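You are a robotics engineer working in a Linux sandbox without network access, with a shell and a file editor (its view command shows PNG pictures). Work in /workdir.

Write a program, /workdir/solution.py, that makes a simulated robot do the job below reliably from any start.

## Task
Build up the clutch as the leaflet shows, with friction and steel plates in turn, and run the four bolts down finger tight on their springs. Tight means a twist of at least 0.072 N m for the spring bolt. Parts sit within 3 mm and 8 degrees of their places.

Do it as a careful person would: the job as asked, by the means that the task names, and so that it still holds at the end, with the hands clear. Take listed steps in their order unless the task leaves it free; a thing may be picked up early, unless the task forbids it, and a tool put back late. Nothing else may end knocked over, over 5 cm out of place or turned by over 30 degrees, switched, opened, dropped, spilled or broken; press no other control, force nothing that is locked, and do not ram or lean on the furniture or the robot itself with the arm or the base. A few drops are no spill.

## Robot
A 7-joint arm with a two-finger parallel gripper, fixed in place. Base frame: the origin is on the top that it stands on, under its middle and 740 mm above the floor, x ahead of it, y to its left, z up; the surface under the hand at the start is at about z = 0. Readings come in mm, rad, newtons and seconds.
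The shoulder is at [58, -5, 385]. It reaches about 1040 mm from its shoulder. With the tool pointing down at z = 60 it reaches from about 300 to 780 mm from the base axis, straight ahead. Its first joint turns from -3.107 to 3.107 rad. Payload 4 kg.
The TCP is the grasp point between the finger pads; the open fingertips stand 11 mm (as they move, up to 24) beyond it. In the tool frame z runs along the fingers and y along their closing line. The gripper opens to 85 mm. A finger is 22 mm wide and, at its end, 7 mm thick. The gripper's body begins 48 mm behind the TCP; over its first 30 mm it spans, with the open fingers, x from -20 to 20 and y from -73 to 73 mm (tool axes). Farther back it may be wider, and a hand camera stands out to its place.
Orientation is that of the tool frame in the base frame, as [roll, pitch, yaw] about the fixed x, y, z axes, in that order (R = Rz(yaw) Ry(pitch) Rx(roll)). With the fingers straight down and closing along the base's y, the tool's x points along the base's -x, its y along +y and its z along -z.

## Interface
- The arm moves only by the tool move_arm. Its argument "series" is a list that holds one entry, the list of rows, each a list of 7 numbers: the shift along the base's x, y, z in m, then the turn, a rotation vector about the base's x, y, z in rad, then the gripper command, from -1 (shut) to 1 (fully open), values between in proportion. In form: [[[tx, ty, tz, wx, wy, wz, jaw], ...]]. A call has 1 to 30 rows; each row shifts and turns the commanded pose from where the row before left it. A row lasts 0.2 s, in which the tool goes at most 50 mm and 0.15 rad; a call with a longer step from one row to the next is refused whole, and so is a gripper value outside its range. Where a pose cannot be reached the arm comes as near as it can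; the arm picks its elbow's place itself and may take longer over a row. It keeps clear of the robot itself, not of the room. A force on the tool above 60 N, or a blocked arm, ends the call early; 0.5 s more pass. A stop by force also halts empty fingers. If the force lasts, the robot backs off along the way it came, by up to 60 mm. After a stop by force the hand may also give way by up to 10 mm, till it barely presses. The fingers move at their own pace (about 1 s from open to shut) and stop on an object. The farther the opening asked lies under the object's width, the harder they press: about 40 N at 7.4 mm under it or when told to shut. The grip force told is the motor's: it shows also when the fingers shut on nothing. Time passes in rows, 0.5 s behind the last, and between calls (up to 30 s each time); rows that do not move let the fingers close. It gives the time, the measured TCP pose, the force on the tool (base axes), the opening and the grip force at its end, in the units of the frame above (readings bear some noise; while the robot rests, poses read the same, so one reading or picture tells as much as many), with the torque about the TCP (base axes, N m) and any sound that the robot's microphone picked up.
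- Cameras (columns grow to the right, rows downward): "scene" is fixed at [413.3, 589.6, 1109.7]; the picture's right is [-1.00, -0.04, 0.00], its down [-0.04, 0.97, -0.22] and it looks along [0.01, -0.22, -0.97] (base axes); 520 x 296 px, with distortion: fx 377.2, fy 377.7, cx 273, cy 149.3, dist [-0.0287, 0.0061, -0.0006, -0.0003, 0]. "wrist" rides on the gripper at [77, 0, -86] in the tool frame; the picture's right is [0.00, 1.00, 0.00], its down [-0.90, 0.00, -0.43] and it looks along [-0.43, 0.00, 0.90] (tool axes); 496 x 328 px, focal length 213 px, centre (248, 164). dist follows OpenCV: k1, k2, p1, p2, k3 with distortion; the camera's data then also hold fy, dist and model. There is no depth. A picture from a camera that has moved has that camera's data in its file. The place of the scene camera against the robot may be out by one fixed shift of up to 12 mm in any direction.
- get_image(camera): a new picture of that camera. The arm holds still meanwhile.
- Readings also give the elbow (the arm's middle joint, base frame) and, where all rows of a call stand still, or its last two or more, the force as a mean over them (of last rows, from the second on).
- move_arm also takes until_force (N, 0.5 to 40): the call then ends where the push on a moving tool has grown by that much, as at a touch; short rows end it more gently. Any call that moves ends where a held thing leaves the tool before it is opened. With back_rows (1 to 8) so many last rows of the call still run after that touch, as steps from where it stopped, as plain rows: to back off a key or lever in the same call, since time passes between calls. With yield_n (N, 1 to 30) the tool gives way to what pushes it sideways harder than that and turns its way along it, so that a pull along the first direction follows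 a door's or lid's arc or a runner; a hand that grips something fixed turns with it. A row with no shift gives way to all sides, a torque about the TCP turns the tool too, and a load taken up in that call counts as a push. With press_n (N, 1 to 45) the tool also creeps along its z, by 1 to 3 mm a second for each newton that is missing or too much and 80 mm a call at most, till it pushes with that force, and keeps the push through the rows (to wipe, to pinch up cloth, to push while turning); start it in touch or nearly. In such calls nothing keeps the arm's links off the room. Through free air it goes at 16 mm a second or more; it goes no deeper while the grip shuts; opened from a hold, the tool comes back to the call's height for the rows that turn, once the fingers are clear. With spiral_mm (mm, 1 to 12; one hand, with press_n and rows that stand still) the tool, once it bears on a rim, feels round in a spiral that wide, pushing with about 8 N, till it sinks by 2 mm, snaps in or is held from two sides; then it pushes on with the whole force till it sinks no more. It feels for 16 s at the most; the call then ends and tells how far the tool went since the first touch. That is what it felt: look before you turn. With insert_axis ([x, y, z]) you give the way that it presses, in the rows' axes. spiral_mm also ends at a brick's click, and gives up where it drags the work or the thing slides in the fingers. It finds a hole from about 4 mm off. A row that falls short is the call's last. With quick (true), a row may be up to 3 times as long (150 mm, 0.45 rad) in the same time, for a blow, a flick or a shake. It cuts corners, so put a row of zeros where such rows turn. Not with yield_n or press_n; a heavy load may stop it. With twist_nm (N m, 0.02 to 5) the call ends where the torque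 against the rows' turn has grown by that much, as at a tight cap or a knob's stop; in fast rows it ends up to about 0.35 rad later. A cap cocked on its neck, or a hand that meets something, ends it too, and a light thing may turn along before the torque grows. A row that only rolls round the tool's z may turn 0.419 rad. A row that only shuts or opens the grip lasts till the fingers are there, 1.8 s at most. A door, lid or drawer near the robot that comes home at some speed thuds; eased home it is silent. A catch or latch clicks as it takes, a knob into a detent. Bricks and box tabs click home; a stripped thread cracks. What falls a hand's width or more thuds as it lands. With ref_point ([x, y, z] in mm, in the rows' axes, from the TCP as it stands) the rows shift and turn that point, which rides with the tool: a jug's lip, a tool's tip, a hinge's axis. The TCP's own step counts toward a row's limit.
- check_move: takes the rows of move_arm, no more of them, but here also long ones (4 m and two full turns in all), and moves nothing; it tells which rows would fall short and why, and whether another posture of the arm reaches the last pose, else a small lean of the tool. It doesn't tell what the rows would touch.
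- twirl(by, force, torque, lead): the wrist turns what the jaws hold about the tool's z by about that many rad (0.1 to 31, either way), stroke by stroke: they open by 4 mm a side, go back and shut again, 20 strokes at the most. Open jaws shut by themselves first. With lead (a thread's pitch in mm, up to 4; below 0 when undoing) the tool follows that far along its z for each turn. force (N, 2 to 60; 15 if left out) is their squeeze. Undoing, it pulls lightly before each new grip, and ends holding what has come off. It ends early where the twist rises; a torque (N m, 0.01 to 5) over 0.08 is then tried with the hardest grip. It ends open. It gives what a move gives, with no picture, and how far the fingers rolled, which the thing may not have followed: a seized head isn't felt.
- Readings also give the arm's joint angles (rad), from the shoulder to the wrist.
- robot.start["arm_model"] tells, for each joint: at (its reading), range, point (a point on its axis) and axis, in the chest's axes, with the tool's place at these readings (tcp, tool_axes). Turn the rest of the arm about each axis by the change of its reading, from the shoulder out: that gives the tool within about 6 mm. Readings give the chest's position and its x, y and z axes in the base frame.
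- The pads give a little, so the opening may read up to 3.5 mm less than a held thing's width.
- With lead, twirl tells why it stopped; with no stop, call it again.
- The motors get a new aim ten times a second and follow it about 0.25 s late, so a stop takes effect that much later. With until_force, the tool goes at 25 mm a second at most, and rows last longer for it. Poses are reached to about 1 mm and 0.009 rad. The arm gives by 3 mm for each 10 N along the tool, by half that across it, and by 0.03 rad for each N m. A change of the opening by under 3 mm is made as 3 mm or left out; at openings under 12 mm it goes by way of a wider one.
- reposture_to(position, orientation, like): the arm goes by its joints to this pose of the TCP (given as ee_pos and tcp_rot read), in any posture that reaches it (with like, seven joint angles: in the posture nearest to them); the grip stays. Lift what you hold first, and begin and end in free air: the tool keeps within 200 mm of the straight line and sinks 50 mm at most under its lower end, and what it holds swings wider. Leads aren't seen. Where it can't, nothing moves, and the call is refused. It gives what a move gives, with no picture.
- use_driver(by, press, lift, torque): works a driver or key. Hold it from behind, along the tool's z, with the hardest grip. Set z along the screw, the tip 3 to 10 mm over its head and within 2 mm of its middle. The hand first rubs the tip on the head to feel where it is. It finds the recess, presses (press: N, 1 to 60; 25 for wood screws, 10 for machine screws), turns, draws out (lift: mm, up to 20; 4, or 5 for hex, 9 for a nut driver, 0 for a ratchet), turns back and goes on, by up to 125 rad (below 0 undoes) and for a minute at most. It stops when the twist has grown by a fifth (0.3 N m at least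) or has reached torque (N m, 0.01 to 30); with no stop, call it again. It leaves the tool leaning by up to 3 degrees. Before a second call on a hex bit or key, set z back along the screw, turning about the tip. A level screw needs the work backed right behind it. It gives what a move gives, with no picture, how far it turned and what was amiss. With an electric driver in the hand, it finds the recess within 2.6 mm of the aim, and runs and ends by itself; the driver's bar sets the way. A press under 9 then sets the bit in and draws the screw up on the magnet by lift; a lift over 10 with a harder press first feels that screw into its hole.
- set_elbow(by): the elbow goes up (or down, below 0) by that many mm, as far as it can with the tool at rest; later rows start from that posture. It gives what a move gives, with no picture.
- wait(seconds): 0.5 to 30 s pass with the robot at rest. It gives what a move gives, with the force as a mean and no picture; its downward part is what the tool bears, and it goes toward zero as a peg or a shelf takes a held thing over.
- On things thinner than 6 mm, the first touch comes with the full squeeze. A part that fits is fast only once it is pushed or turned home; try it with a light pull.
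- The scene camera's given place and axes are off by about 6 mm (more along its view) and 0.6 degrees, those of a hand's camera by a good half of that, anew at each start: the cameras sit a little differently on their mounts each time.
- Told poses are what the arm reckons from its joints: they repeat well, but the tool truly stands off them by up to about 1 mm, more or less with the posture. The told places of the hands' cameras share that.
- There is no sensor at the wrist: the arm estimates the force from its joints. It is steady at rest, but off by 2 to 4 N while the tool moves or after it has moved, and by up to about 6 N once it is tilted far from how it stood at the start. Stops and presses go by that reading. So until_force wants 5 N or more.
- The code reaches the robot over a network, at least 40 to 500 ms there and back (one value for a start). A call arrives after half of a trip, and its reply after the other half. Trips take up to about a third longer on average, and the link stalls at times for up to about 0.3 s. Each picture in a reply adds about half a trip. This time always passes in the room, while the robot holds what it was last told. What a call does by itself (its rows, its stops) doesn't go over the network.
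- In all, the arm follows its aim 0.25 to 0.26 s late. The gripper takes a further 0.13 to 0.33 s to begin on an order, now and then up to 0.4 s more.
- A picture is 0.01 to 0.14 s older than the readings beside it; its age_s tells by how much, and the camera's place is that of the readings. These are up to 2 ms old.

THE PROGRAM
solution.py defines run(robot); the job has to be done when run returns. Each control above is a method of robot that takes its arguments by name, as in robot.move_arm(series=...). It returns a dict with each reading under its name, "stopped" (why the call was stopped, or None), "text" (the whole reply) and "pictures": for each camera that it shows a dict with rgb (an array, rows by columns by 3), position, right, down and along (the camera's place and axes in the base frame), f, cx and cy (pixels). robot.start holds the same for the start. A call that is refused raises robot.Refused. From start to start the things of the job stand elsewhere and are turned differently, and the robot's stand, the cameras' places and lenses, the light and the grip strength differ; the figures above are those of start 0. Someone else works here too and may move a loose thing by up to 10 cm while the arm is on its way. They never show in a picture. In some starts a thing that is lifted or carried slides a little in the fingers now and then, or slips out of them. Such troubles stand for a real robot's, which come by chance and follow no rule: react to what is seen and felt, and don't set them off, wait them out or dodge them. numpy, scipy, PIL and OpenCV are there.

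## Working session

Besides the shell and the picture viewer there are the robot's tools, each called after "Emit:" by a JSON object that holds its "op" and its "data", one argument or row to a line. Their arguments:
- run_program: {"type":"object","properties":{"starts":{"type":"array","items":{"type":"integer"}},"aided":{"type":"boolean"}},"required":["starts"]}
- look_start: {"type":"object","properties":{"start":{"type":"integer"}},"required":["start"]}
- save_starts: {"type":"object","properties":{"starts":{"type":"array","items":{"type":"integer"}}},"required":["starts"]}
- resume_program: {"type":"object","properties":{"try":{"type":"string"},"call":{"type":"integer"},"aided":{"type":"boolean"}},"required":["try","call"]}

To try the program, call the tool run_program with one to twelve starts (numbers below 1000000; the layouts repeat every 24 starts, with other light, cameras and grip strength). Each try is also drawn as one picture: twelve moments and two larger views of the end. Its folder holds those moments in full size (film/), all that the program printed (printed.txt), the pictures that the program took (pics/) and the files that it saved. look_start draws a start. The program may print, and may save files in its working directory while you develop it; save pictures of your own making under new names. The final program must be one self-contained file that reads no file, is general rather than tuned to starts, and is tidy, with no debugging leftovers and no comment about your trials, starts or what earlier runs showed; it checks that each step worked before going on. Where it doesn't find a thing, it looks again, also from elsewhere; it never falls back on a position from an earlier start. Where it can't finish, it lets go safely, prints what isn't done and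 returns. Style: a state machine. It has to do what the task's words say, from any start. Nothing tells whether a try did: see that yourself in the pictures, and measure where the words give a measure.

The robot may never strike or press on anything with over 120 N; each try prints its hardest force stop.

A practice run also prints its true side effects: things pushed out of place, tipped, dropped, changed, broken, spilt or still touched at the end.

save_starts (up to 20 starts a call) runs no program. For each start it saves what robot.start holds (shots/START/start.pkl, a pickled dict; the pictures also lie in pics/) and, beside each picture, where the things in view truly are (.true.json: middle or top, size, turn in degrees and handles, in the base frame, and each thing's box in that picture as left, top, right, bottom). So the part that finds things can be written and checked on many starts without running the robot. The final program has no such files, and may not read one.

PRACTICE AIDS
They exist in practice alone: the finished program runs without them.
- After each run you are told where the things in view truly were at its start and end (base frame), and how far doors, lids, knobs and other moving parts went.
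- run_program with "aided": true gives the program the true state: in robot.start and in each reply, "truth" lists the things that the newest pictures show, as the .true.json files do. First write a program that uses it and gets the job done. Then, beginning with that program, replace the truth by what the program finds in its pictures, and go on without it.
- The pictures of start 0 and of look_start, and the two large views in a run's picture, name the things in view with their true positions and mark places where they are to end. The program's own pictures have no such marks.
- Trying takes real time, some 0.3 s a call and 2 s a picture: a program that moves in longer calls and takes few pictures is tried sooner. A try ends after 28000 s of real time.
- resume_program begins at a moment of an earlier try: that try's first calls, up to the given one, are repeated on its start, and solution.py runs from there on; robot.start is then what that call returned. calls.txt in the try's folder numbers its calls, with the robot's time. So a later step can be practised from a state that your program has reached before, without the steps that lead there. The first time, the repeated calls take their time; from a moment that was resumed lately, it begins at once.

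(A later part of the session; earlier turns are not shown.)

```bash
cd /workdir && cat src/g_eyes.py src/h_plan.py
```

```text
# ---------------------------------------------------------------------------------------------
# Looking
# ---------------------------------------------------------------------------------------------

class Eyes:
    """Aims the hand camera, and fills the bench with what it sees."""

    def __init__(self, arm, bench):
        self.arm, self.bench = arm, bench
        self.mount = NO_SHIFT                # where the hand camera is, from where it is told to be
        self.mat = None

    def snap(self):
        data = self.arm.robot.get_image(camera="wrist")["pictures"]["wrist"]
        return Picture(data, self.mount, self.arm.pose, self.arm.opening, self.mat)

    @staticmethod
    def aim(target, distance, yaw, slant):
        """The tool's pose for a view toward yaw, slant off the vertical, clear of the fingers."""
        R = rot_z(yaw) @ rot_y(0.33 - slant) @ tool_down(0)
        sight = heading(yaw) * np.sin(slant) - UP * np.cos(slant)
        return Pose(target - distance * sight - R @ CAMERA_ON_TOOL.p, R)

    def look(self, target, distance, slant=0.2, yaw=None, hiders=(), unlike=()):
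        """Takes a picture of a place, from as near to the wished view as the arm can get.

        The view is not blocked by the hiders, and differs from those of the pictures in unlike.
        """
        arm, solids, views = self.arm, self.bench.airspace(), []
        for way, lean, span in itertools.product(np.arange(16) * PI / 8 + (yaw or 0.0),
                                                 np.arange(-0.35, 1.0, 0.15), (1.0, 1.2, 1.5)):
            pose = self.aim(target, span * distance, way, lean)
            sight = unit(pose(CAMERA_ON_TOOL.p) - target)
            cost = 1.5 * abs(abs(lean) - slant) + 0.3 * (lean < 0) + 2.5 * (span - 1)
            cost += 0 if yaw is None else abs(wrap(way - yaw))
            cost += 0.15 * angle_between(pose.R, arm.pose.R)
            cost += sum(3 * max(0, 1.3 * slant - np.arccos(min(1, sight @ unit(other.camera.p - target))))
                        for other in unlike)
            views.append((cost, pose))
        way = np.linspace(0, 1, 40)[4:, None]
        ranked = []
        for cost, pose in sorted(views, key=lambda view: view[0]):
            if len(ranked) >= 4 and cost > min(item[0] for item in ranked):
                break
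            if (arm.hand_gaps(pose.p[None], pose.R[None], solids)[0] < 8 or 0 > clearance(
                    list(hiders) + STAND, target + way * (pose(CAMERA_ON_TOOL.p) - target), 6, False)):
                continue
            best = arm.choose(pose, solids, arm.joints)
            if best:
                ranked.append((cost + 0.5 * best[0], pose))
        for _, pose in sorted(ranked, key=lambda item: item[0])[:4]:
            try:
                arm.travel(pose)
            except NoWay:
                continue
            return self.snap()
        raise NoWay("no view of a place")

    def look_round(self, views):
        """Pictures for those of the views, given as arguments of look, that can be had."""
        pictures = []
        for view in views:
            try:
                pictures.append(self.look(*view))
            except NoWay:
                continue
        return pictures

    def find_basket(self):
        """Finds the basket and returns a picture of it from above."""
        scene = Picture(self.arm.robot.get_image(camera="scene")["pictures"]["scene"])
        places = [pose.p for pose in sorted(spot_baskets(scene), key=lambda pose: pose.p[0] < 150)]
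        places += [SHOULDER * [1, 1, 0] + 470 * heading(turn) for turn in (0, 0.6, -0.6, 1.2, -1.2)]
        for place in places:
            for picture in self.look_round([(place, 440, 0.1)]):
                basket = locate_basket(picture, place)
                if basket is None:
                    continue
                self.mat = mat_colour(picture, basket)
                picture.set_mat(self.mat)
                scene.set_mat(mat_colour(scene, basket))
                self.bench.basket = face_leaflet([picture, scene], basket)
                if self.bench.basket is not None:
                    return picture
        raise Trouble("the clutch basket was not found")

    def learn_station(self):
        """Finds the fixed things, and the error of the hand camera's mount by views of the basket."""
        bench = self.bench
        pictures = [self.find_basket()]
        bench.headroom = 110
        outward = bearing_of(bench.basket.p - SHOULDER)
        for height, distance, views in ((50, 300, ((0.45, 1), (0.45, -1), (0.45, 0))),
                                        (70, 190, ((0.5, 1), (0.5, -1), (0.5, 0), (0.1, 0)))):
            pictures += self.look_round((bench.basket.p + height * UP, distance, slant,
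                                         outward + side * PI / 2, bench.fixtures()[-1:])
                                        for slant, side in views)
            bench.basket, share, self.mount = calibrate(pictures, bench.basket, self.mount)
            bench.leaflet = locate_leaflet(pictures, bench.basket)
            bench.headroom = 90
        if share < 0.5:
            raise Trouble("the basket could not be measured")
        bench.overview = pictures + self.survey()
        bench.leaflet = locate_leaflet(bench.overview, bench.basket)
        if bench.leaflet is None:
            raise Trouble("the leaflet was not found")
        bench.block = locate_block(bench.overview, bench.basket.p, STATION_HALF, bench.fixtures())
        if bench.block is None:
            raise Trouble("the spring block was not found")
        bench.take_stock(bench.overview)
        bench.headroom = 24

    def survey(self, radius=300, turn=0.0):
        """Pictures of the whole station."""
        hiders = [leaflet_solid(self.bench.leaflet or self.bench.basket @ level(0, -158))]
        places = [self.bench.basket(radius * heading(turn + k * PI / 4)) for k in range(5)]
        if flat_distance(places[0], self.arm.pose.p) > flat_distance(places[-1], self.arm.pose.p):
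            places.reverse()
        return self.look_round((place, 400, 0.2, None, hiders) for place in places)

    def look_about(self, place):
        """Pictures from three sides of the bench round a place."""
        pictures = []
        for _ in range(3):
            pictures += self.look_round([(place, 270, 0.4, None, self.bench.fixtures()[1:], pictures)])
        return pictures

    def inspect(self, part, yaw=None):
        """Measures a part in close pictures and returns them, or None if it is not there."""
        bench, pictures = self.bench, []
        distance, slant = (215, 0.35) if part.kind in PLATES else (165, 0.62)
        for count in (0, 2, 3, 2):
            hiders = bench.hiders(part.middle, part)
            blocking = [solid for solid in hiders if solid.distance(part.middle + 30 * UP) < 60]
            pictures.append(self.look(part.middle + 4 * UP, distance, slant, None if pictures else yaw,
                                      blocking, pictures))
            if count and bench.measure(part, pictures[-count:]):
                return pictures
        return None

    def verify(self, part):
        """The pose of a part on or above its seat, or None. In doubt it takes a second look."""
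        pictures, leaflet = [], [leaflet_solid(self.bench.leaflet)]
        for _ in range(2):
            for _ in range(2):
                pictures.append(self.look(part.middle, 170, 0.5, None, leaflet, pictures))
            pose = self.bench.find_on_seat(part, pictures[-2:])
            if part.sits_at(pose):
                break
        return pose

    def drift(self, picture, name, held):
        """How far the basket or the block seems shifted as the arm stands now."""
        bench = self.bench
        if name not in ("basket", "block"):
            return NO_SHIFT
        pose, outline = (bench.basket, BASKET_OUTLINE) if name == "basket" else (bench.block, BLOCK_OUTLINE)
        hiders = bench.clutch_hiders(held) + held.kind.solids(held.pose)
        found, share = fit_outline([picture], outline, pose, freedoms((2, 2, 2, 0, 0, 0.01)), (3, 2, 1.5, 1.5),
                                   lambda _: hiders)
        note("drift", share, found.offset_from(pose))
        return found @ pose.inverse if share > 0.45 else NO_SHIFT


# ---------------------------------------------------------------------------------------------
# Planning how a part is held and where it is let go
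# ---------------------------------------------------------------------------------------------

MOST_LEAN = np.radians(51)
HOVER = 36.0                                 # the hand stops this far above a grip to look
LET_GO = 4.0                                 # the jaws open by this much to let go
TURNS = np.arange(24) * PI / 12


@dataclass
class Pinch:
    """A place to hold a part: the pads close along the y of a frame given in the part's own."""
    frame: Pose
    width: float
    depth: float                             # how far the fingertips should reach past its origin
    cost: float = 0.0
    sure: bool = True                        # False if the part may turn as the jaws shut


def wall_pinch(radius, angle, z, width, cost=0.0):
    return Pinch(Pose(radius * heading(angle) + z * UP, rot_z(angle - PI / 2)), width, 7.5, cost)


def rough_pinches(part):
    """Pinches across a small part from any side, to lift it out of a tight place."""
    points, pinches = part.pose(part.kind.points()), []
    for yaw in TURNS[:12]:
        across = Pose(part.middle, rot_z(yaw)).local(points)
        low, high = across.min(0), across.max(0)
        frame = Pose(part.middle, rot_z(yaw)) @ Pose((low + high) / 2)
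        pinches.append(Pinch(part.pose.inverse @ frame, high[1] - low[1], 7.0, sure=False))
    return pinches


HEAD_PINCH = Pinch(level(0, 0, 5.2), 11.0, 3.2)
PINCHES = {
    FRICTION: [wall_pinch(49.7, PI / 8, 1.5, 11.7), wall_pinch(52.6, 0.0, 1.5, 18.1, 0.5)],
    STEEL: [wall_pinch(48.0, 0.0, 1.0, 14.5), wall_pinch(48.5, PI / 12, 1.0, 14.0, 0.1)],
    PRESSURE: [Pinch(level(0, 0, 14.5), 33.2, 5.0)],
    BEARING: [Pinch(level(0, 0, 6.0), 26.0, 3.0)],
    PIN: [Pinch(level(0, 0, 18.8), 15.0, 5.0)],
    SPRING: [Pinch(level(0, 0, 19.0), 17.0, 7.0)],
    BOLT: [Pinch(level(0, 0, 0.6), 19.0, 7.0)],
}


@dataclass
class Target:
    """Where a part may be put, as poses that are all as good, and what that asks of the grip."""
    name: str
    poses: list
    drop: float                              # how far above it the part may be let go
    top: float                               # the height of the things round it
    lean: float = MOST_LEAN
    pinches: list = None
    snug: bool = False                       # whether it may have to be felt for
    press: float = 0.0                       # how far the hand aims beyond it, to be sure of a touch
    fall: float = 0.0                        # how far the part slides on by itself


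@dataclass
class Grip:
    pinch: Pinch
    hold: Pose                               # the tool in the part's frame
    start: Pose                              # the part, turned about its z to suit the hold
    gape: float                              # the opening before the jaws shut


def lean_of(R):
    """How far the fingers point away from straight down."""
    return np.arccos(np.clip(-R[..., 2, 2], -1, 1))


class Planner:
    """Finds the cheapest way to take a part and put it on a target."""

    def __init__(self, arm, bench, part, clutter=()):
        self.arm, self.part = arm, part
        self.solids = bench.obstacles(part) + list(clutter)
        self.reach_costs = {}

    def reach_cost(self, tool):
        """How awkward it is for the arm to come down to a pose; infinite if it cannot."""
        key = tuple(np.round(np.r_[tool.p / 12, 40 * tool.R[:, 1:].ravel()]))
        if key not in self.reach_costs:
            cost, near = np.inf, self.arm.joints
            above = self.arm.choose(tool.shifted((HOVER + 12) * UP), self.solids, near)
            if above:
                below = self.arm.choose(tool, self.solids, above[1])
                if below and np.abs(below[1] - above[1]).max() < 0.7:
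                    cost = 0.4 * (above[0] + below[0])
            self.reach_costs[key] = cost
        return self.reach_costs[key]

    def gaps(self, tools, openings, rise=0.0, extra=()):
        """For each tool pose, the least gap round the fingers and that round the rest of the hand."""
        p, R = np.array([tool.p for tool in tools]) + rise * UP, np.array([tool.R for tool in tools])
        tips, balls = p + 10 * R[:, :, 2], hand_balls(openings[-1])
        fingers = np.vstack([finger_points(round(opening)) for opening in openings])
        near = [solid for solid in self.solids + list(extra) if solid.distance(tips).min() < 55]
        body = clearance(self.solids, p[:, None] + np.einsum("nij,kj->nki", R, balls[:, :3]), balls[:, 3])
        return clearance(near, p[:, None] + np.einsum("nij,kj->nki", R, fingers)), body

    def cheapest(self, tools, costs):
        """The least total cost among the tool poses, with its index."""
        best = np.inf, None
        for k in np.argsort(costs):
            if costs[k] >= best[0]:
                break
            best = min(best, (costs[k] + self.reach_cost(tools[k]), k), key=lambda item: item[0])
        return best

    def best_grip(self, pinch, hold):
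        """The cost and the grip that suit a hold best."""
        kind, pose = self.part.kind, self.part.pose
        turns = (np.arange(kind.repeats) * 2 * PI / kind.repeats if kind.marks is not None
                 else TURNS if abs(pose.axis[2]) > 0.97 else [0.0])
        starts = [pose.turned(turn) for turn in turns]
        tools, best = [start @ hold for start in starts], (np.inf, None)
        for spare, penalty in ((10, 0.0), (6, 0.5)):
            if best[0] <= penalty:
                break
            openings = (pinch.width + 2, pinch.width + spare)
            fingers, body = self.gaps(tools, openings)
            costs = np.where((fingers > 0.5) & (body > 3), penalty, np.inf)
            if np.isfinite(costs).any():
                aside, _ = self.gaps(tools, openings, 4.0)
                costs += 0.3 * np.maximum(0, 4 - aside) + 0.04 * np.maximum(0, 15 - body)
                costs += [sum(angle_between(tool.R, R) < 0.5 for R in self.part.shunned) for tool in tools]
                cost, k = self.cheapest(tools, costs)
                if cost < best[0]:
                    best = cost, Grip(pinch, hold, starts[k], pinch.width + spare)
        return best

    def rises(self, pinch, hold, goals, drop):
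        """For each goal, how far above it the hand is clear enough to let go."""
        tools = [goal @ hold for goal in goals]
        openings = (pinch.width, pinch.width + LET_GO)
        rises, open_ones = np.full(len(tools), np.inf), np.arange(len(tools))
        rise = 0.0
        while rise <= drop and len(open_ones):
            fingers, body = self.gaps([tools[k] for k in open_ones], openings, rise)
            short = np.maximum(1.0 - fingers, 5.0 - body)
            rises[open_ones[short <= 0]] = rise
            open_ones = open_ones[short > 0]
            rise += max(0.5, short[short > 0].min(initial=99))
        return rises

    def best_goal(self, pinch, hold, target):
        """The cost, and the pose on the target with the height above it, that suit a hold best."""
        goals = [goal for goal in target.poses if lean_of(goal.R @ hold.R) < target.lean + 0.02]
        if not goals:
            return np.inf, None
        rises = self.rises(pinch, hold, goals, target.drop)
        if not np.isfinite(rises).any():
            return np.inf, None
        tools = [(goal @ hold).shifted(min(rise, target.drop) * UP) for goal, rise in zip(goals, rises)]
        _, body = self.gaps(tools, (pinch.width,))
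        cost, k = self.cheapest(tools, 0.06 * rises + 0.04 * np.maximum(0, 15 - body))
        return cost, None if k is None else (goals[k], rises[k])

    def holds(self, target):
        """Pinches with tool poses in the part's frame, each with a cost, the cheapest first."""
        kind, pose, found = self.part.kind, self.part.pose, []
        goals = np.array([goal.R for goal in target.poses])
        own = kind.solids(NO_SHIFT)[:1 if kind in PLATES else 3]
        for pinch, lean, flip in itertools.product(target.pinches or PINCHES[kind],
                                                   np.radians(np.arange(-50, 51, 5)), (0, PI)):
            upward = pose.R[2] @ pinch.frame.R
            slope = np.arctan2(upward[0], upward[2]) if upward[2] < 0.97 else 0.0
            R = pinch.frame.R @ rot_y(lean + slope) @ tool_down(flip)
            last = lean_of(goals @ R).min()
            if last > target.lean + 0.01:
                continue
            depths = [*np.arange(pinch.depth, 1, -1.5)] + [pinch.frame.p[2] - 0.6] * (kind in RINGS)
            asides = (0, -4, 4, -7, 7) if abs(lean) > 0.25 and kind not in PLATES else (0,)
            for depth, aside in itertools.product(depths, asides):
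                hold = Pose(pinch.frame.p + R @ (aside, 0, depth - finger_reach(pinch.width)), R)
                if clearance(own, hold(finger_points(round(pinch.width + 6))), table=False) > 0.3:
                    cost = pinch.cost + lean ** 2 + last ** 2 + 0.3 * abs(lean) + 0.07 * abs(aside)
                    cost += 4 * (1 / depth - 1 / pinch.depth) + 0.06 * (pinch.depth - depth)
                    found.append((cost, pinch, hold))
        return sorted(found, key=lambda item: item[0])

    def plan(self, target):
        """The best grip for putting the part on a target, or None."""
        best = np.inf, None
        for cost, pinch, hold in self.holds(target):
            if cost + 0.4 >= best[0]:
                break
            taking, grip = self.best_grip(pinch, hold)
            if cost + taking < best[0]:
                total = cost + taking + self.best_goal(pinch, hold, target)[0]
                best = min(best, (total, grip), key=lambda item: item[0])
        return best[1]
```

```bash
cd /workdir && cat src/i_hand.py src/j_job.py
```

```text
# ---------------------------------------------------------------------------------------------
# Taking parts, putting them down and turning the bolts
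# ---------------------------------------------------------------------------------------------

BOLT_SEAT, THREAD_PITCH = 90.0, 1.0
TWIST = 0.15                                 # N m: finger tight, with a margin over the 0.072 asked for


class Hand:
    """Carries out planned grips, trimming each by a picture taken just before it."""

    def __init__(self, arm, eyes, bench):
        self.arm, self.eyes, self.bench = arm, eyes, bench

    def reach(self, part, grip):
        """Brings the open fingers round a part; returns the part's pose."""
        arm, bench, kind = self.arm, self.bench, part.kind
        part.shunned.append(grip.start.R @ grip.hold.R)
        arm.set_jaws(grip.gape)
        arm.travel((grip.start @ grip.hold).shifted(HOVER * UP))
        lying = 0.3 < grip.start.tilt < 2.8
        free = freedoms((4, 4, 2, 0.02, 0.02, 0.04) if kind in PLATES else (4, 4, 0, 0, 0, 0.15 * lying))
        pose, quality = refit(kind, [self.eyes.snap()], grip.start, free, bench.hiders(part.middle, part),
                              bench.alike(part), kind is BOLT and grip.start.tilt < 0.1)
        note("hover", kind.name, quality, pose.offset_from(grip.start))
        if quality < 0.45 or flat_distance(pose.p, grip.start.p) > 7:
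            raise Trouble(f"the {kind.name} is not seen where it was")
        tool = pose @ grip.hold
        arm.settle(tool.shifted(24 * UP))
        on_floor = kind in RINGS and grip.hold(finger_points(20))[:, 2].min() > 0
        beyond = 4 * on_floor
        short = arm.lower(tool.shifted(-beyond * UP), 7) - beyond
        if short > 2.5:
            raise Trouble(f"the fingers met something beside the {kind.name}")
        if arm.stopped and not on_floor:
            arm.lift(1)
        return pose

    def pick(self, part, grip):
        arm, kind = self.arm, part.kind
        part.measured = False
        pose = self.reach(part, grip)
        arm.set_jaws(0)
        note("grip", arm.opening, grip.pinch.width, arm.pose.offset_from(pose @ grip.hold))
        if not (-4 if grip.pinch.sure else -10) < arm.opening - grip.pinch.width < 3 or arm.opening < 3:
            raise Trouble(f"the {kind.name} was not gripped as planned")
        grip.hold = pose.inverse @ arm.pose
        grip.hold.p += grip.hold.R[:, 1] * ((grip.pinch.frame.p - grip.hold.p) @ grip.hold.R[:, 1])
        self.take_load(part, grip)
        if arm.line(arm.pose.shifted(12 * UP), 5, touch=18):
            self.let_go(grip.gape)
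            raise Trouble(f"the {kind.name} is caught on something")
        arm.lift(HOVER - 4)
        self.check_hold(part, grip, self.eyes.snap())
        part.shunned.pop()

    def take_load(self, part, grip):
        kind = part.kind
        balls = (np.c_[(kind.radius - 7) * heading(TURNS), np.full(24, 9.0)] if kind in PLATES
                 else np.array([[*kind.middle, 16]]))
        self.arm.load = np.c_[grip.hold.local(balls[:, :3]), balls[:, 3]]
        part.pose = self.arm.pose @ grip.hold.inverse

    def check_hold(self, part, grip, picture):
        """Finds how the part sits in the fingers; tells whether it was seen there."""
        tool, kind = self.arm.pose, part.kind
        pose = tool @ grip.hold.inverse

        def fit(start, spread, handicap):
            found, quality = refit(kind, [picture], start, freedoms(spread, tool.R), [], self.bench.alike(part))
            return quality - handicap, found

        if kind in PLATES:
            fits = [fit(pose, (4, 2, 4, 0.06, 0.1, 0.06), 0)]
            pinch = Pose(pose(grip.pinch.frame.p), tool.R)
            for x, z, pitch in itertools.product((0, -5, 5), (0, 4), (0, -0.15, 0.15, -0.3, 0.3)):
                if max(quality for quality, _ in fits) < 0.6:
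                    slid = pinch @ Pose(vec(x, 0, z), rot_y(pitch)) @ pinch.inverse @ pose
                    fits.append(fit(slid, (4, 2, 4, 0.06, 0.1, 0.06), 0.05))
        else:
            fits = [fit(pose, (3, 0.5, 0.3, 0, 0, 0), 0), fit(pose, (3, 0.5, 2, 0, 0.15, 0), 0.05)]
        quality, found = max(fits, key=lambda item: item[0])
        note("hold", kind.name, len(fits), fits[0][0], quality, found.offset_from(pose).reshape(2, 3) @ tool.R, self.arm.opening)
        if grip.pinch.sure and quality > 0.4:
            grip.hold = found.inverse @ tool
        self.take_load(part, grip)
        return quality > 0.4

    def put(self, part, grip, target):
        """Carries the held part to a target, lowers it there and lets it go."""
        arm, kind = self.arm, part.kind
        target = replace(target, drop=target.drop + 2.5, lean=target.lean + 0.2)
        planner = Planner(arm, self.bench, part)
        _, choice = planner.best_goal(grip.pinch, grip.hold, target)
        if choice is None:
            raise NoWay(f"the {kind.name} cannot be put on the {target.name} as it is held")
        goal, rise = choice
        lowest = min(goal(kind.points())[:, 2].min(), (goal @ grip.hold)(finger_points(20))[:, 2].min())
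        clear = max(target.top - lowest, rise)
        arm.travel((goal @ grip.hold).shifted((clear + 16) * UP))
        if target.name != "mat":
            picture = self.eyes.snap()
            if not self.check_hold(part, grip, picture):
                raise Trouble(f"the {kind.name} is not seen in the fingers")
            rise = planner.rises(grip.pinch, grip.hold, [goal], target.drop)[0]
            if rise > target.drop:
                raise Trouble(f"the {kind.name} has slid in the fingers")
            goal = self.eyes.drift(picture, target.name, part) @ goal
        tool = (goal @ grip.hold).shifted(rise * UP)
        arm.settle(tool.shifted((clear - rise + 4) * UP))
        part.pose = goal.shifted(-target.fall * UP)
        self.insert(part, tool, target)
        self.let_go(grip.pinch.width + LET_GO)
        self.rise_over(target.top)

    def insert(self, part, tool, target):
        """Lowers the hand to a pose, feeling for the way in if the part meets a rim."""
        arm = self.arm
        short = arm.lower(tool.shifted(-target.press * UP), 6)
        note("down", bool(arm.stopped), arm.pose.offset_from(tool), arm.force)
        if target.snug and short > 1.5:
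            arm.call("move_arm", series=[arm.still(2)], press_n=9, spiral_mm=4, insert_axis=[0, 0, -1])
            note("spiral", arm.pose.offset_from(tool), arm.force, arm.stopped[:150])
        if target.name != "mat" and arm.pose.p[2] > tool.p[2] + 4:
            raise Trouble(f"the {part.kind.name} did not go in")
        if part.kind is BOLT and target.name == "basket" and not self.thread_holds():
            raise Trouble("the bolt's thread has not caught")

    def thread_holds(self):
        """Gives the held bolt a first turn and tries it with a light pull."""
        arm = self.arm
        start = arm.pose
        arm.line(start.turned(0.6), touch=15)
        arm.line(arm.pose.shifted(9 * UP), 3, touch=14)
        note("pull", arm.pose.offset_from(start), arm.force, arm.stopped[:60])
        return arm.pose.p[2] < start.p[2] + 3

    def let_go(self, opening):
        self.arm.load = None
        self.arm.set_jaws(opening)

    def rise_over(self, top):
        """Lifts the hand straight up till the fingertips are well over a height."""
        arm = self.arm
        arm.lift(max(top + 20 - arm.pose(finger_points(round(arm.opening)))[:, 2].min(), 20))

    def ease(self, ring, seat):
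        """Presses lightly on a ring that has stuck above its seat, and works it into line."""
        arm = self.arm
        tools = [Pose(ring.middle + finger_reach(85) * UP, tool_down(yaw)) for yaw in TURNS]
        _, best = Planner(arm, self.bench, ring).cheapest(tools, np.zeros(len(tools)))
        if best is None:
            raise NoWay(f"the {ring.kind.name} is out of reach")
        arm.open_wide()
        arm.travel(tools[best].shifted((POST_TOP + 10 - ring.middle[2]) * UP))
        arm.settle(tools[best].shifted(12 * UP))
        arm.lower(tools[best].shifted(-4 * UP), 6)
        turn = wrap(seat.yaw - ring.pose.yaw, 2 * PI / ring.kind.repeats)
        rows = arm.rows_to(arm.pose.nudged(np.r_[(seat.p - ring.pose.p)[:2], 0, 0, 0, turn]), 1)
        rows += [[0, 0, 0, 0, 0, side * np.radians(1.5), 1.0] for side in [1] * 3 + [-1] * 6 + [1] * 3]
        arm.call("move_arm", series=[rows], press_n=5)
        note("ease", np.degrees(turn), arm.pose.offset_from(tools[best]), arm.force, arm.stopped[:100])
        self.rise_over(POST_TOP)

    def run_down(self, bolt):
        """Turns a bolt down by its head; tells whether the twist has risen to tight."""
        arm = self.arm
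        hold = Pose((3.5 + finger_reach(HEAD_PINCH.width)) * UP, tool_down(0))
        _, grip = Planner(arm, self.bench, bolt).best_grip(HEAD_PINCH, hold)
        if grip is None:
            raise NoWay("no way to turn a bolt")
        height, stops = self.reach(bolt, grip).p[2], 0
        bolt.shunned.pop()
        for _ in range(10):
            reading = arm.call("twirl", by=8, force=15, torque=TWIST, lead=THREAD_PITCH)
            arm.jaw = arm.opening / 42.5 - 1
            note("twirl", reading["fingers rolled"], arm.pose((0, 0, 20)) - bolt.pose.p, np.degrees(lean_of(arm.pose.R)), arm.opening, arm.stopped[:100])
            height = max(height - THREAD_PITCH * abs(reading["fingers rolled"]) / (2 * PI), BOLT_SEAT)
            stops = stops + 1 if "torque asked" in arm.stopped else 0
            head = arm.pose((0, 0, hold.p[2] - 6))
            arm.line(Pose(vec(*head[:2], height + hold.p[2]), swing(arm.pose.axis, -UP) @ arm.pose.R), 4, touch=12)
            if stops == 2:
                break
        self.rise_over(bolt.pose.p[2] + 10)
        bolt.pose = level(*bolt.pose.p[:2], height)
        return stops == 2


# ---------------------------------------------------------------------------------------------
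# The job
# ---------------------------------------------------------------------------------------------

STEPS = [FRICTION, STEEL] * 3 + [FRICTION, PRESSURE, BEARING, PIN] + [SPRING] * 4 + [BOLT] * 4
PLATE_PAIR, PLATE_SEAT, BEARING_SEAT, PIN_SEAT, SPRING_SEAT = 4.55, 58.2, 72.4, 67.3, 63.4
SPRING_TOP, THREAD_START = 90.3, 96.5
PATIENCE = 40                                # picks and troubles that one step may take


def seat(bench, kind):
    """The target in the clutch for the next part of a kind. The posts are filled crosswise."""
    def poses(z, count, place=(0, 0)):
        return [bench.basket @ level(*place[:2], z, 2 * PI * k / count) for k in range(count)]

    done = len(bench.fitted(kind))
    if kind in RINGS:
        height = FLANGE_TOP + PLATE_PAIR * done + 3 * (kind is STEEL)
        return Target("basket", poses(RIM_TOP + 5, kind.repeats), 12, POST_TOP, fall=RIM_TOP + 5 - height)
    if kind is PRESSURE:
        return Target("basket", poses(PLATE_SEAT, 4), 8, POST_TOP, 0.5, snug=True)
    if kind is BEARING:
        return Target("basket", poses(BEARING_SEAT, 8), 3.5, POST_TOP, 0.3, snug=True, press=4)
    if kind is PIN:
        return Target("basket", poses(PIN_SEAT, 8), 6, POST_TOP, 0.3, snug=True)
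    if kind is SPRING:
        return Target("basket", poses(SPRING_SEAT, 24, POSTS[done]), 10, SPRING_TOP, 0.4, snug=True)
    return Target("basket", poses(THREAD_START, 24, POSTS[done]), 2, THREAD_START + 4, 0.02, [HEAD_PINCH],
                  snug=True, press=4)


def seat_pose(bench, kind):
    target = seat(bench, kind)
    return target.poses[0].shifted(-target.fall * UP)


def mat_target(bench, part, tilts, drop=10):
    """The target for laying a part on a free spot of the mat at one of some tilts."""
    spots = bench.free_spots(part.kind.radius + 25, bench.basket((0, 270, 0)), part)[:2]
    turns = [rot_z(yaw) @ tilt for yaw in TURNS[::2] for tilt in tilts]
    return Target("mat", [part.kind.resting(spot, R, 0.5) for spot in spots for R in turns], drop, 24)


def targets(bench, part, wanted):
    """Where a part may go next, the most useful first.

    One that cannot be fitted as it lies is turned up by stages: on the mat, and a bolt at last
    in the block's wide hole. One that is not wanted yet is laid aside.
    """
    kind, tilt = part.kind, np.degrees(part.pose.tilt)
    if wanted and tilt < (40 if kind in PLATES else 20):
        yield seat(bench, kind)
    if kind is BOLT and tilt < 85:
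        yield Target("block", [bench.block @ level(*WIDE_HOLE, yaw) for yaw in TURNS], 9, 27, snug=True)
    for rest in {BOLT: (61, 110), PIN: (0, 90)}.get(kind, (0,)):
        if rest < tilt - 20 or kind.circles is not None:
            sides = (-1, 1) if rest else (1,)
            yield mat_target(bench, part, [rot_y(np.radians(side * rest)) for side in sides])
    if kind.circles is None:
        yield replace(mat_target(bench, part, [part.pose.R]), pinches=rough_pinches(part))


def fallbacks(bench, part, grip, target):
    """Where a held part may go after a trouble: the target again, then back or onto the mat."""
    yield from (target, target)
    back = Target("mat", [grip.start.shifted(UP)], 25, grip.start.p[2] + 24, PI / 2)
    if part.kind in RINGS:
        yield back
    yield mat_target(bench, part, [grip.start.R], 25)
    yield back


class Job:
    """The state machine. Each state is a method that returns the next state."""

    def __init__(self, robot):
        self.bench = Bench(min(265, robot.start["ee_pos"][2] - 40))
        self.arm = Arm(robot, self.bench.airspace)
        self.eyes = Eyes(self.arm, self.bench)
        self.hand = Hand(self.arm, self.eyes, self.bench)
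        self.part = self.grip = self.target = self.fallbacks = None
        self.pictures = []                   # close pictures of the part that is being worked on
        self.hints = {}                      # for a kind, where a missing part was last known
        self.effort = 0                      # picks and troubles since the last part was fitted

    @property
    def steps_left(self):
        left = list(STEPS)
        for part in self.bench.fitted():
            left.remove(part.kind)
        return left

    def run(self, state):
        while state is not None:
            try:
                state = state()
            except (Trouble, ArithmeticError, ValueError, cv2.error) as trouble:
                print(f"Trouble: {trouble}")
                self.effort += 1
                state = self.dropped if isinstance(trouble, Dropped) else self.recover
            if state is not None and self.effort > PATIENCE:
                state = self.give_up

    def learn(self):
        """Finds the station and takes stock of the parts."""
        self.eyes.learn_station()
        return self.choose

    def choose(self):
        """Picks the part to work on: the next that is wanted, or a plate that lies on it."""
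        bench, self.grip = self.bench, None
        for bolt in bench.fitted(BOLT):
            if not bolt.tight:
                self.part = bolt
                return self.check
        if not self.steps_left:
            return self.finish
        for plate in bench.loose(PRESSURE):
            hidden = [kind for kind in RINGS if bench.missing(kind)]
            covers = any(flat_distance(ring.middle, plate.middle) < 118 for ring in bench.loose(*RINGS))
            if 6 < plate.pose.p[2] < 40 and (covers or hidden) and self.steps_left[0] in RINGS:
                self.hints.update((kind, plate.middle) for kind in hidden)
                self.part = plate
                return self.inspect
        parts = bench.loose(self.steps_left[0])
        if not parts:
            return self.search
        self.part = min(parts, key=self.bother)
        return self.inspect

    def bother(self, part):
        """A rank for parts of a kind: one that is in the way goes first, one that fails last."""
        in_the_way = (flat_distance(part.middle, self.bench.block(WIDE_HOLE)) < 12
                      or flat_distance(part.middle, self.bench.basket.p) < 60)
        return (not in_the_way, part.failures // 3, part is not self.part,
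                flat_distance(part.middle, self.arm.pose.p))

    def search(self):
        """Looks for a missing part: round its last place, else over the whole station."""
        bench, eyes, kind = self.bench, self.eyes, self.steps_left[0]
        self.part = None
        self.arm.open_wide()
        if kind in self.hints:
            bench.take_stock(eyes.look_about(self.hints.pop(kind) * [1, 1, 0]), [kind])
            return self.choose
        radius, turn = ((300, 0.0), (210, 0.3), (420, -0.2))[self.effort // 3 % 3]
        pictures = eyes.survey(radius, turn) + eyes.look_about(bench.basket.p)
        bench.overview = pictures if radius == 300 else bench.overview
        bench.take_stock(pictures, [kind])
        if bench.loose(kind):
            return self.choose
        bench.empty.clear()
        self.effort += 2
        self.part = Part(kind, seat_pose(bench, kind))
        bench.parts.append(self.part)
        return self.check

    def inspect(self):
        """Measures the part in close pictures."""
        part = self.part
        self.arm.open_wide()
        self.pictures = self.eyes.inspect(part, 2.1 * self.effort if part.failures else None)
        if self.pictures is not None:
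            return self.plan
        self.bench.parts.remove(part)
        self.bench.empty.append((part.kind, part.middle))
        self.hints[part.kind] = part.middle
        raise Trouble(f"the {part.kind.name} is not where it was thought to be")

    def plan(self):
        """Finds a target for the part and a grip that suits it."""
        bench, part = self.bench, self.part
        planner = Planner(self.arm, bench, part, [bench.clutter(self.pictures, part.middle)])
        for target in targets(bench, part, part.kind is self.steps_left[0]):
            grip = planner.plan(target) if target.poses else None
            if grip is not None:
                self.grip, self.target, self.fallbacks = grip, target, fallbacks(bench, part, grip, target)
                return self.pick
        raise NoWay(f"no way to grip the {part.kind.name}")

    def pick(self):
        self.effort += 1
        self.hand.pick(self.part, self.grip)
        return self.put

    def put(self):
        self.hand.put(self.part, self.grip, self.target)
        return self.check if self.target.name == "basket" else self.choose

    def check(self):
        """Looks whether the part sits on its seat."""
        part, self.grip = self.part, None
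        if not part.fitted:
            part.pose = seat_pose(self.bench, part.kind)
        self.arm.open_wide()
        pose, was_fitted = self.eyes.verify(part), part.fitted
        part.fitted = part.measured = part.sits_at(pose)
        if part.fitted:
            if not was_fitted:
                self.effort = 0
                self.bench.empty.clear()
            if part.kind is not BOLT:
                return self.choose
            part.tight &= pose.p[2] < BOLT_SEAT + 3
            part.pose = level(*part.pose.p[:2], max(pose.p[2], BOLT_SEAT))
            return self.choose if part.tight else self.tighten
        self.effort += 1
        part.failures += 1
        if pose is None:
            return self.inspect
        part.pose, part.measured, self.pictures = pose, True, []
        centred = flat_distance(pose.p, self.bench.basket.p) < 8
        return self.ease if part.kind in RINGS and centred and part.failures % 4 else self.plan

    def ease(self):
        """Works a ring that has stuck on the basket down onto its seat."""
        self.hand.ease(self.part, seat_pose(self.bench, self.part.kind))
        return self.check

    def tighten(self):
        self.effort += 2
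        self.part.tight = self.hand.run_down(self.part)
        return self.check

    def dropped(self):
        """Takes a part that has slipped out to lie under the hand, or on its seat if that is near."""
        part = self.part
        place = (self.arm.pose @ self.grip.hold.inverse)(part.kind.middle)
        if self.target.name == "basket" and flat_distance(place, self.target.poses[0].p) < 40:
            part.pose = seat_pose(self.bench, part.kind)
        else:
            part.pose = level(*place[:2], 12 - part.kind.middle[2])
        return self.recover

    def recover(self):
        """Gets the hand clear after a trouble. A held part goes to the next of its fallbacks."""
        arm, bench, part = self.arm, self.bench, self.part
        if bench.block is None:
            return self.learn
        if arm.load is None and self.grip is not None and arm.opening < self.grip.gape - 3:
            arm.set_jaws(self.grip.gape)
        if arm.hand_gaps(arm.pose.p[None], arm.pose.R[None], bench.airspace())[0] < 15:
            arm.lift(40)
        if part not in bench.loose():
            return self.choose
        part.failures += 1
        if arm.load is None:
            near = flat_distance(part.pose.p, seat_pose(bench, part.kind).p) < 8
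            return self.check if near and part.kind is self.steps_left[0] else self.choose
        self.target = next(self.fallbacks, None)
        if self.target is not None:
            return self.put
        self.set_down()
        return self.choose

    def set_down(self):
        """Lowers the held part onto whatever is under it and lets it go."""
        arm, part = self.arm, self.part
        arm.lower(arm.pose.shifted(-arm.pose.p[2] * UP), 6)
        part.pose = arm.pose @ self.grip.hold.inverse
        self.hand.let_go(self.grip.pinch.width + LET_GO)
        arm.lift(50)

    def finish(self):
        """Checks that the turning has left the pin in its place, and draws the hand back."""
        bench = self.bench
        self.part, = bench.fitted(PIN)
        if not self.part.sits_at(self.eyes.verify(self.part)):
            return self.check
        self.eyes.look_round([(bench.basket.p, 400, 0.1)])
        print("The clutch is built up and its four bolts are finger tight.")
        return None

    def give_up(self):
        """Lets go safely and says what is not done."""
        try:
            if self.arm.load is not None:
                self.set_down()
            self.arm.lift(40)
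        except Trouble as trouble:
            print(f"Trouble: {trouble}")
        left = [f"fit a {kind.name}" for kind in self.steps_left]
        left += ["tighten a bolt"] * (BOLT.count - sum(bolt.tight for bolt in self.bench.fitted(BOLT)))
        print("Not done: " + ", ".join(left or ["the last check"]))
        return None


def run(robot):
    job = Job(robot)
    job.run(job.learn)
```

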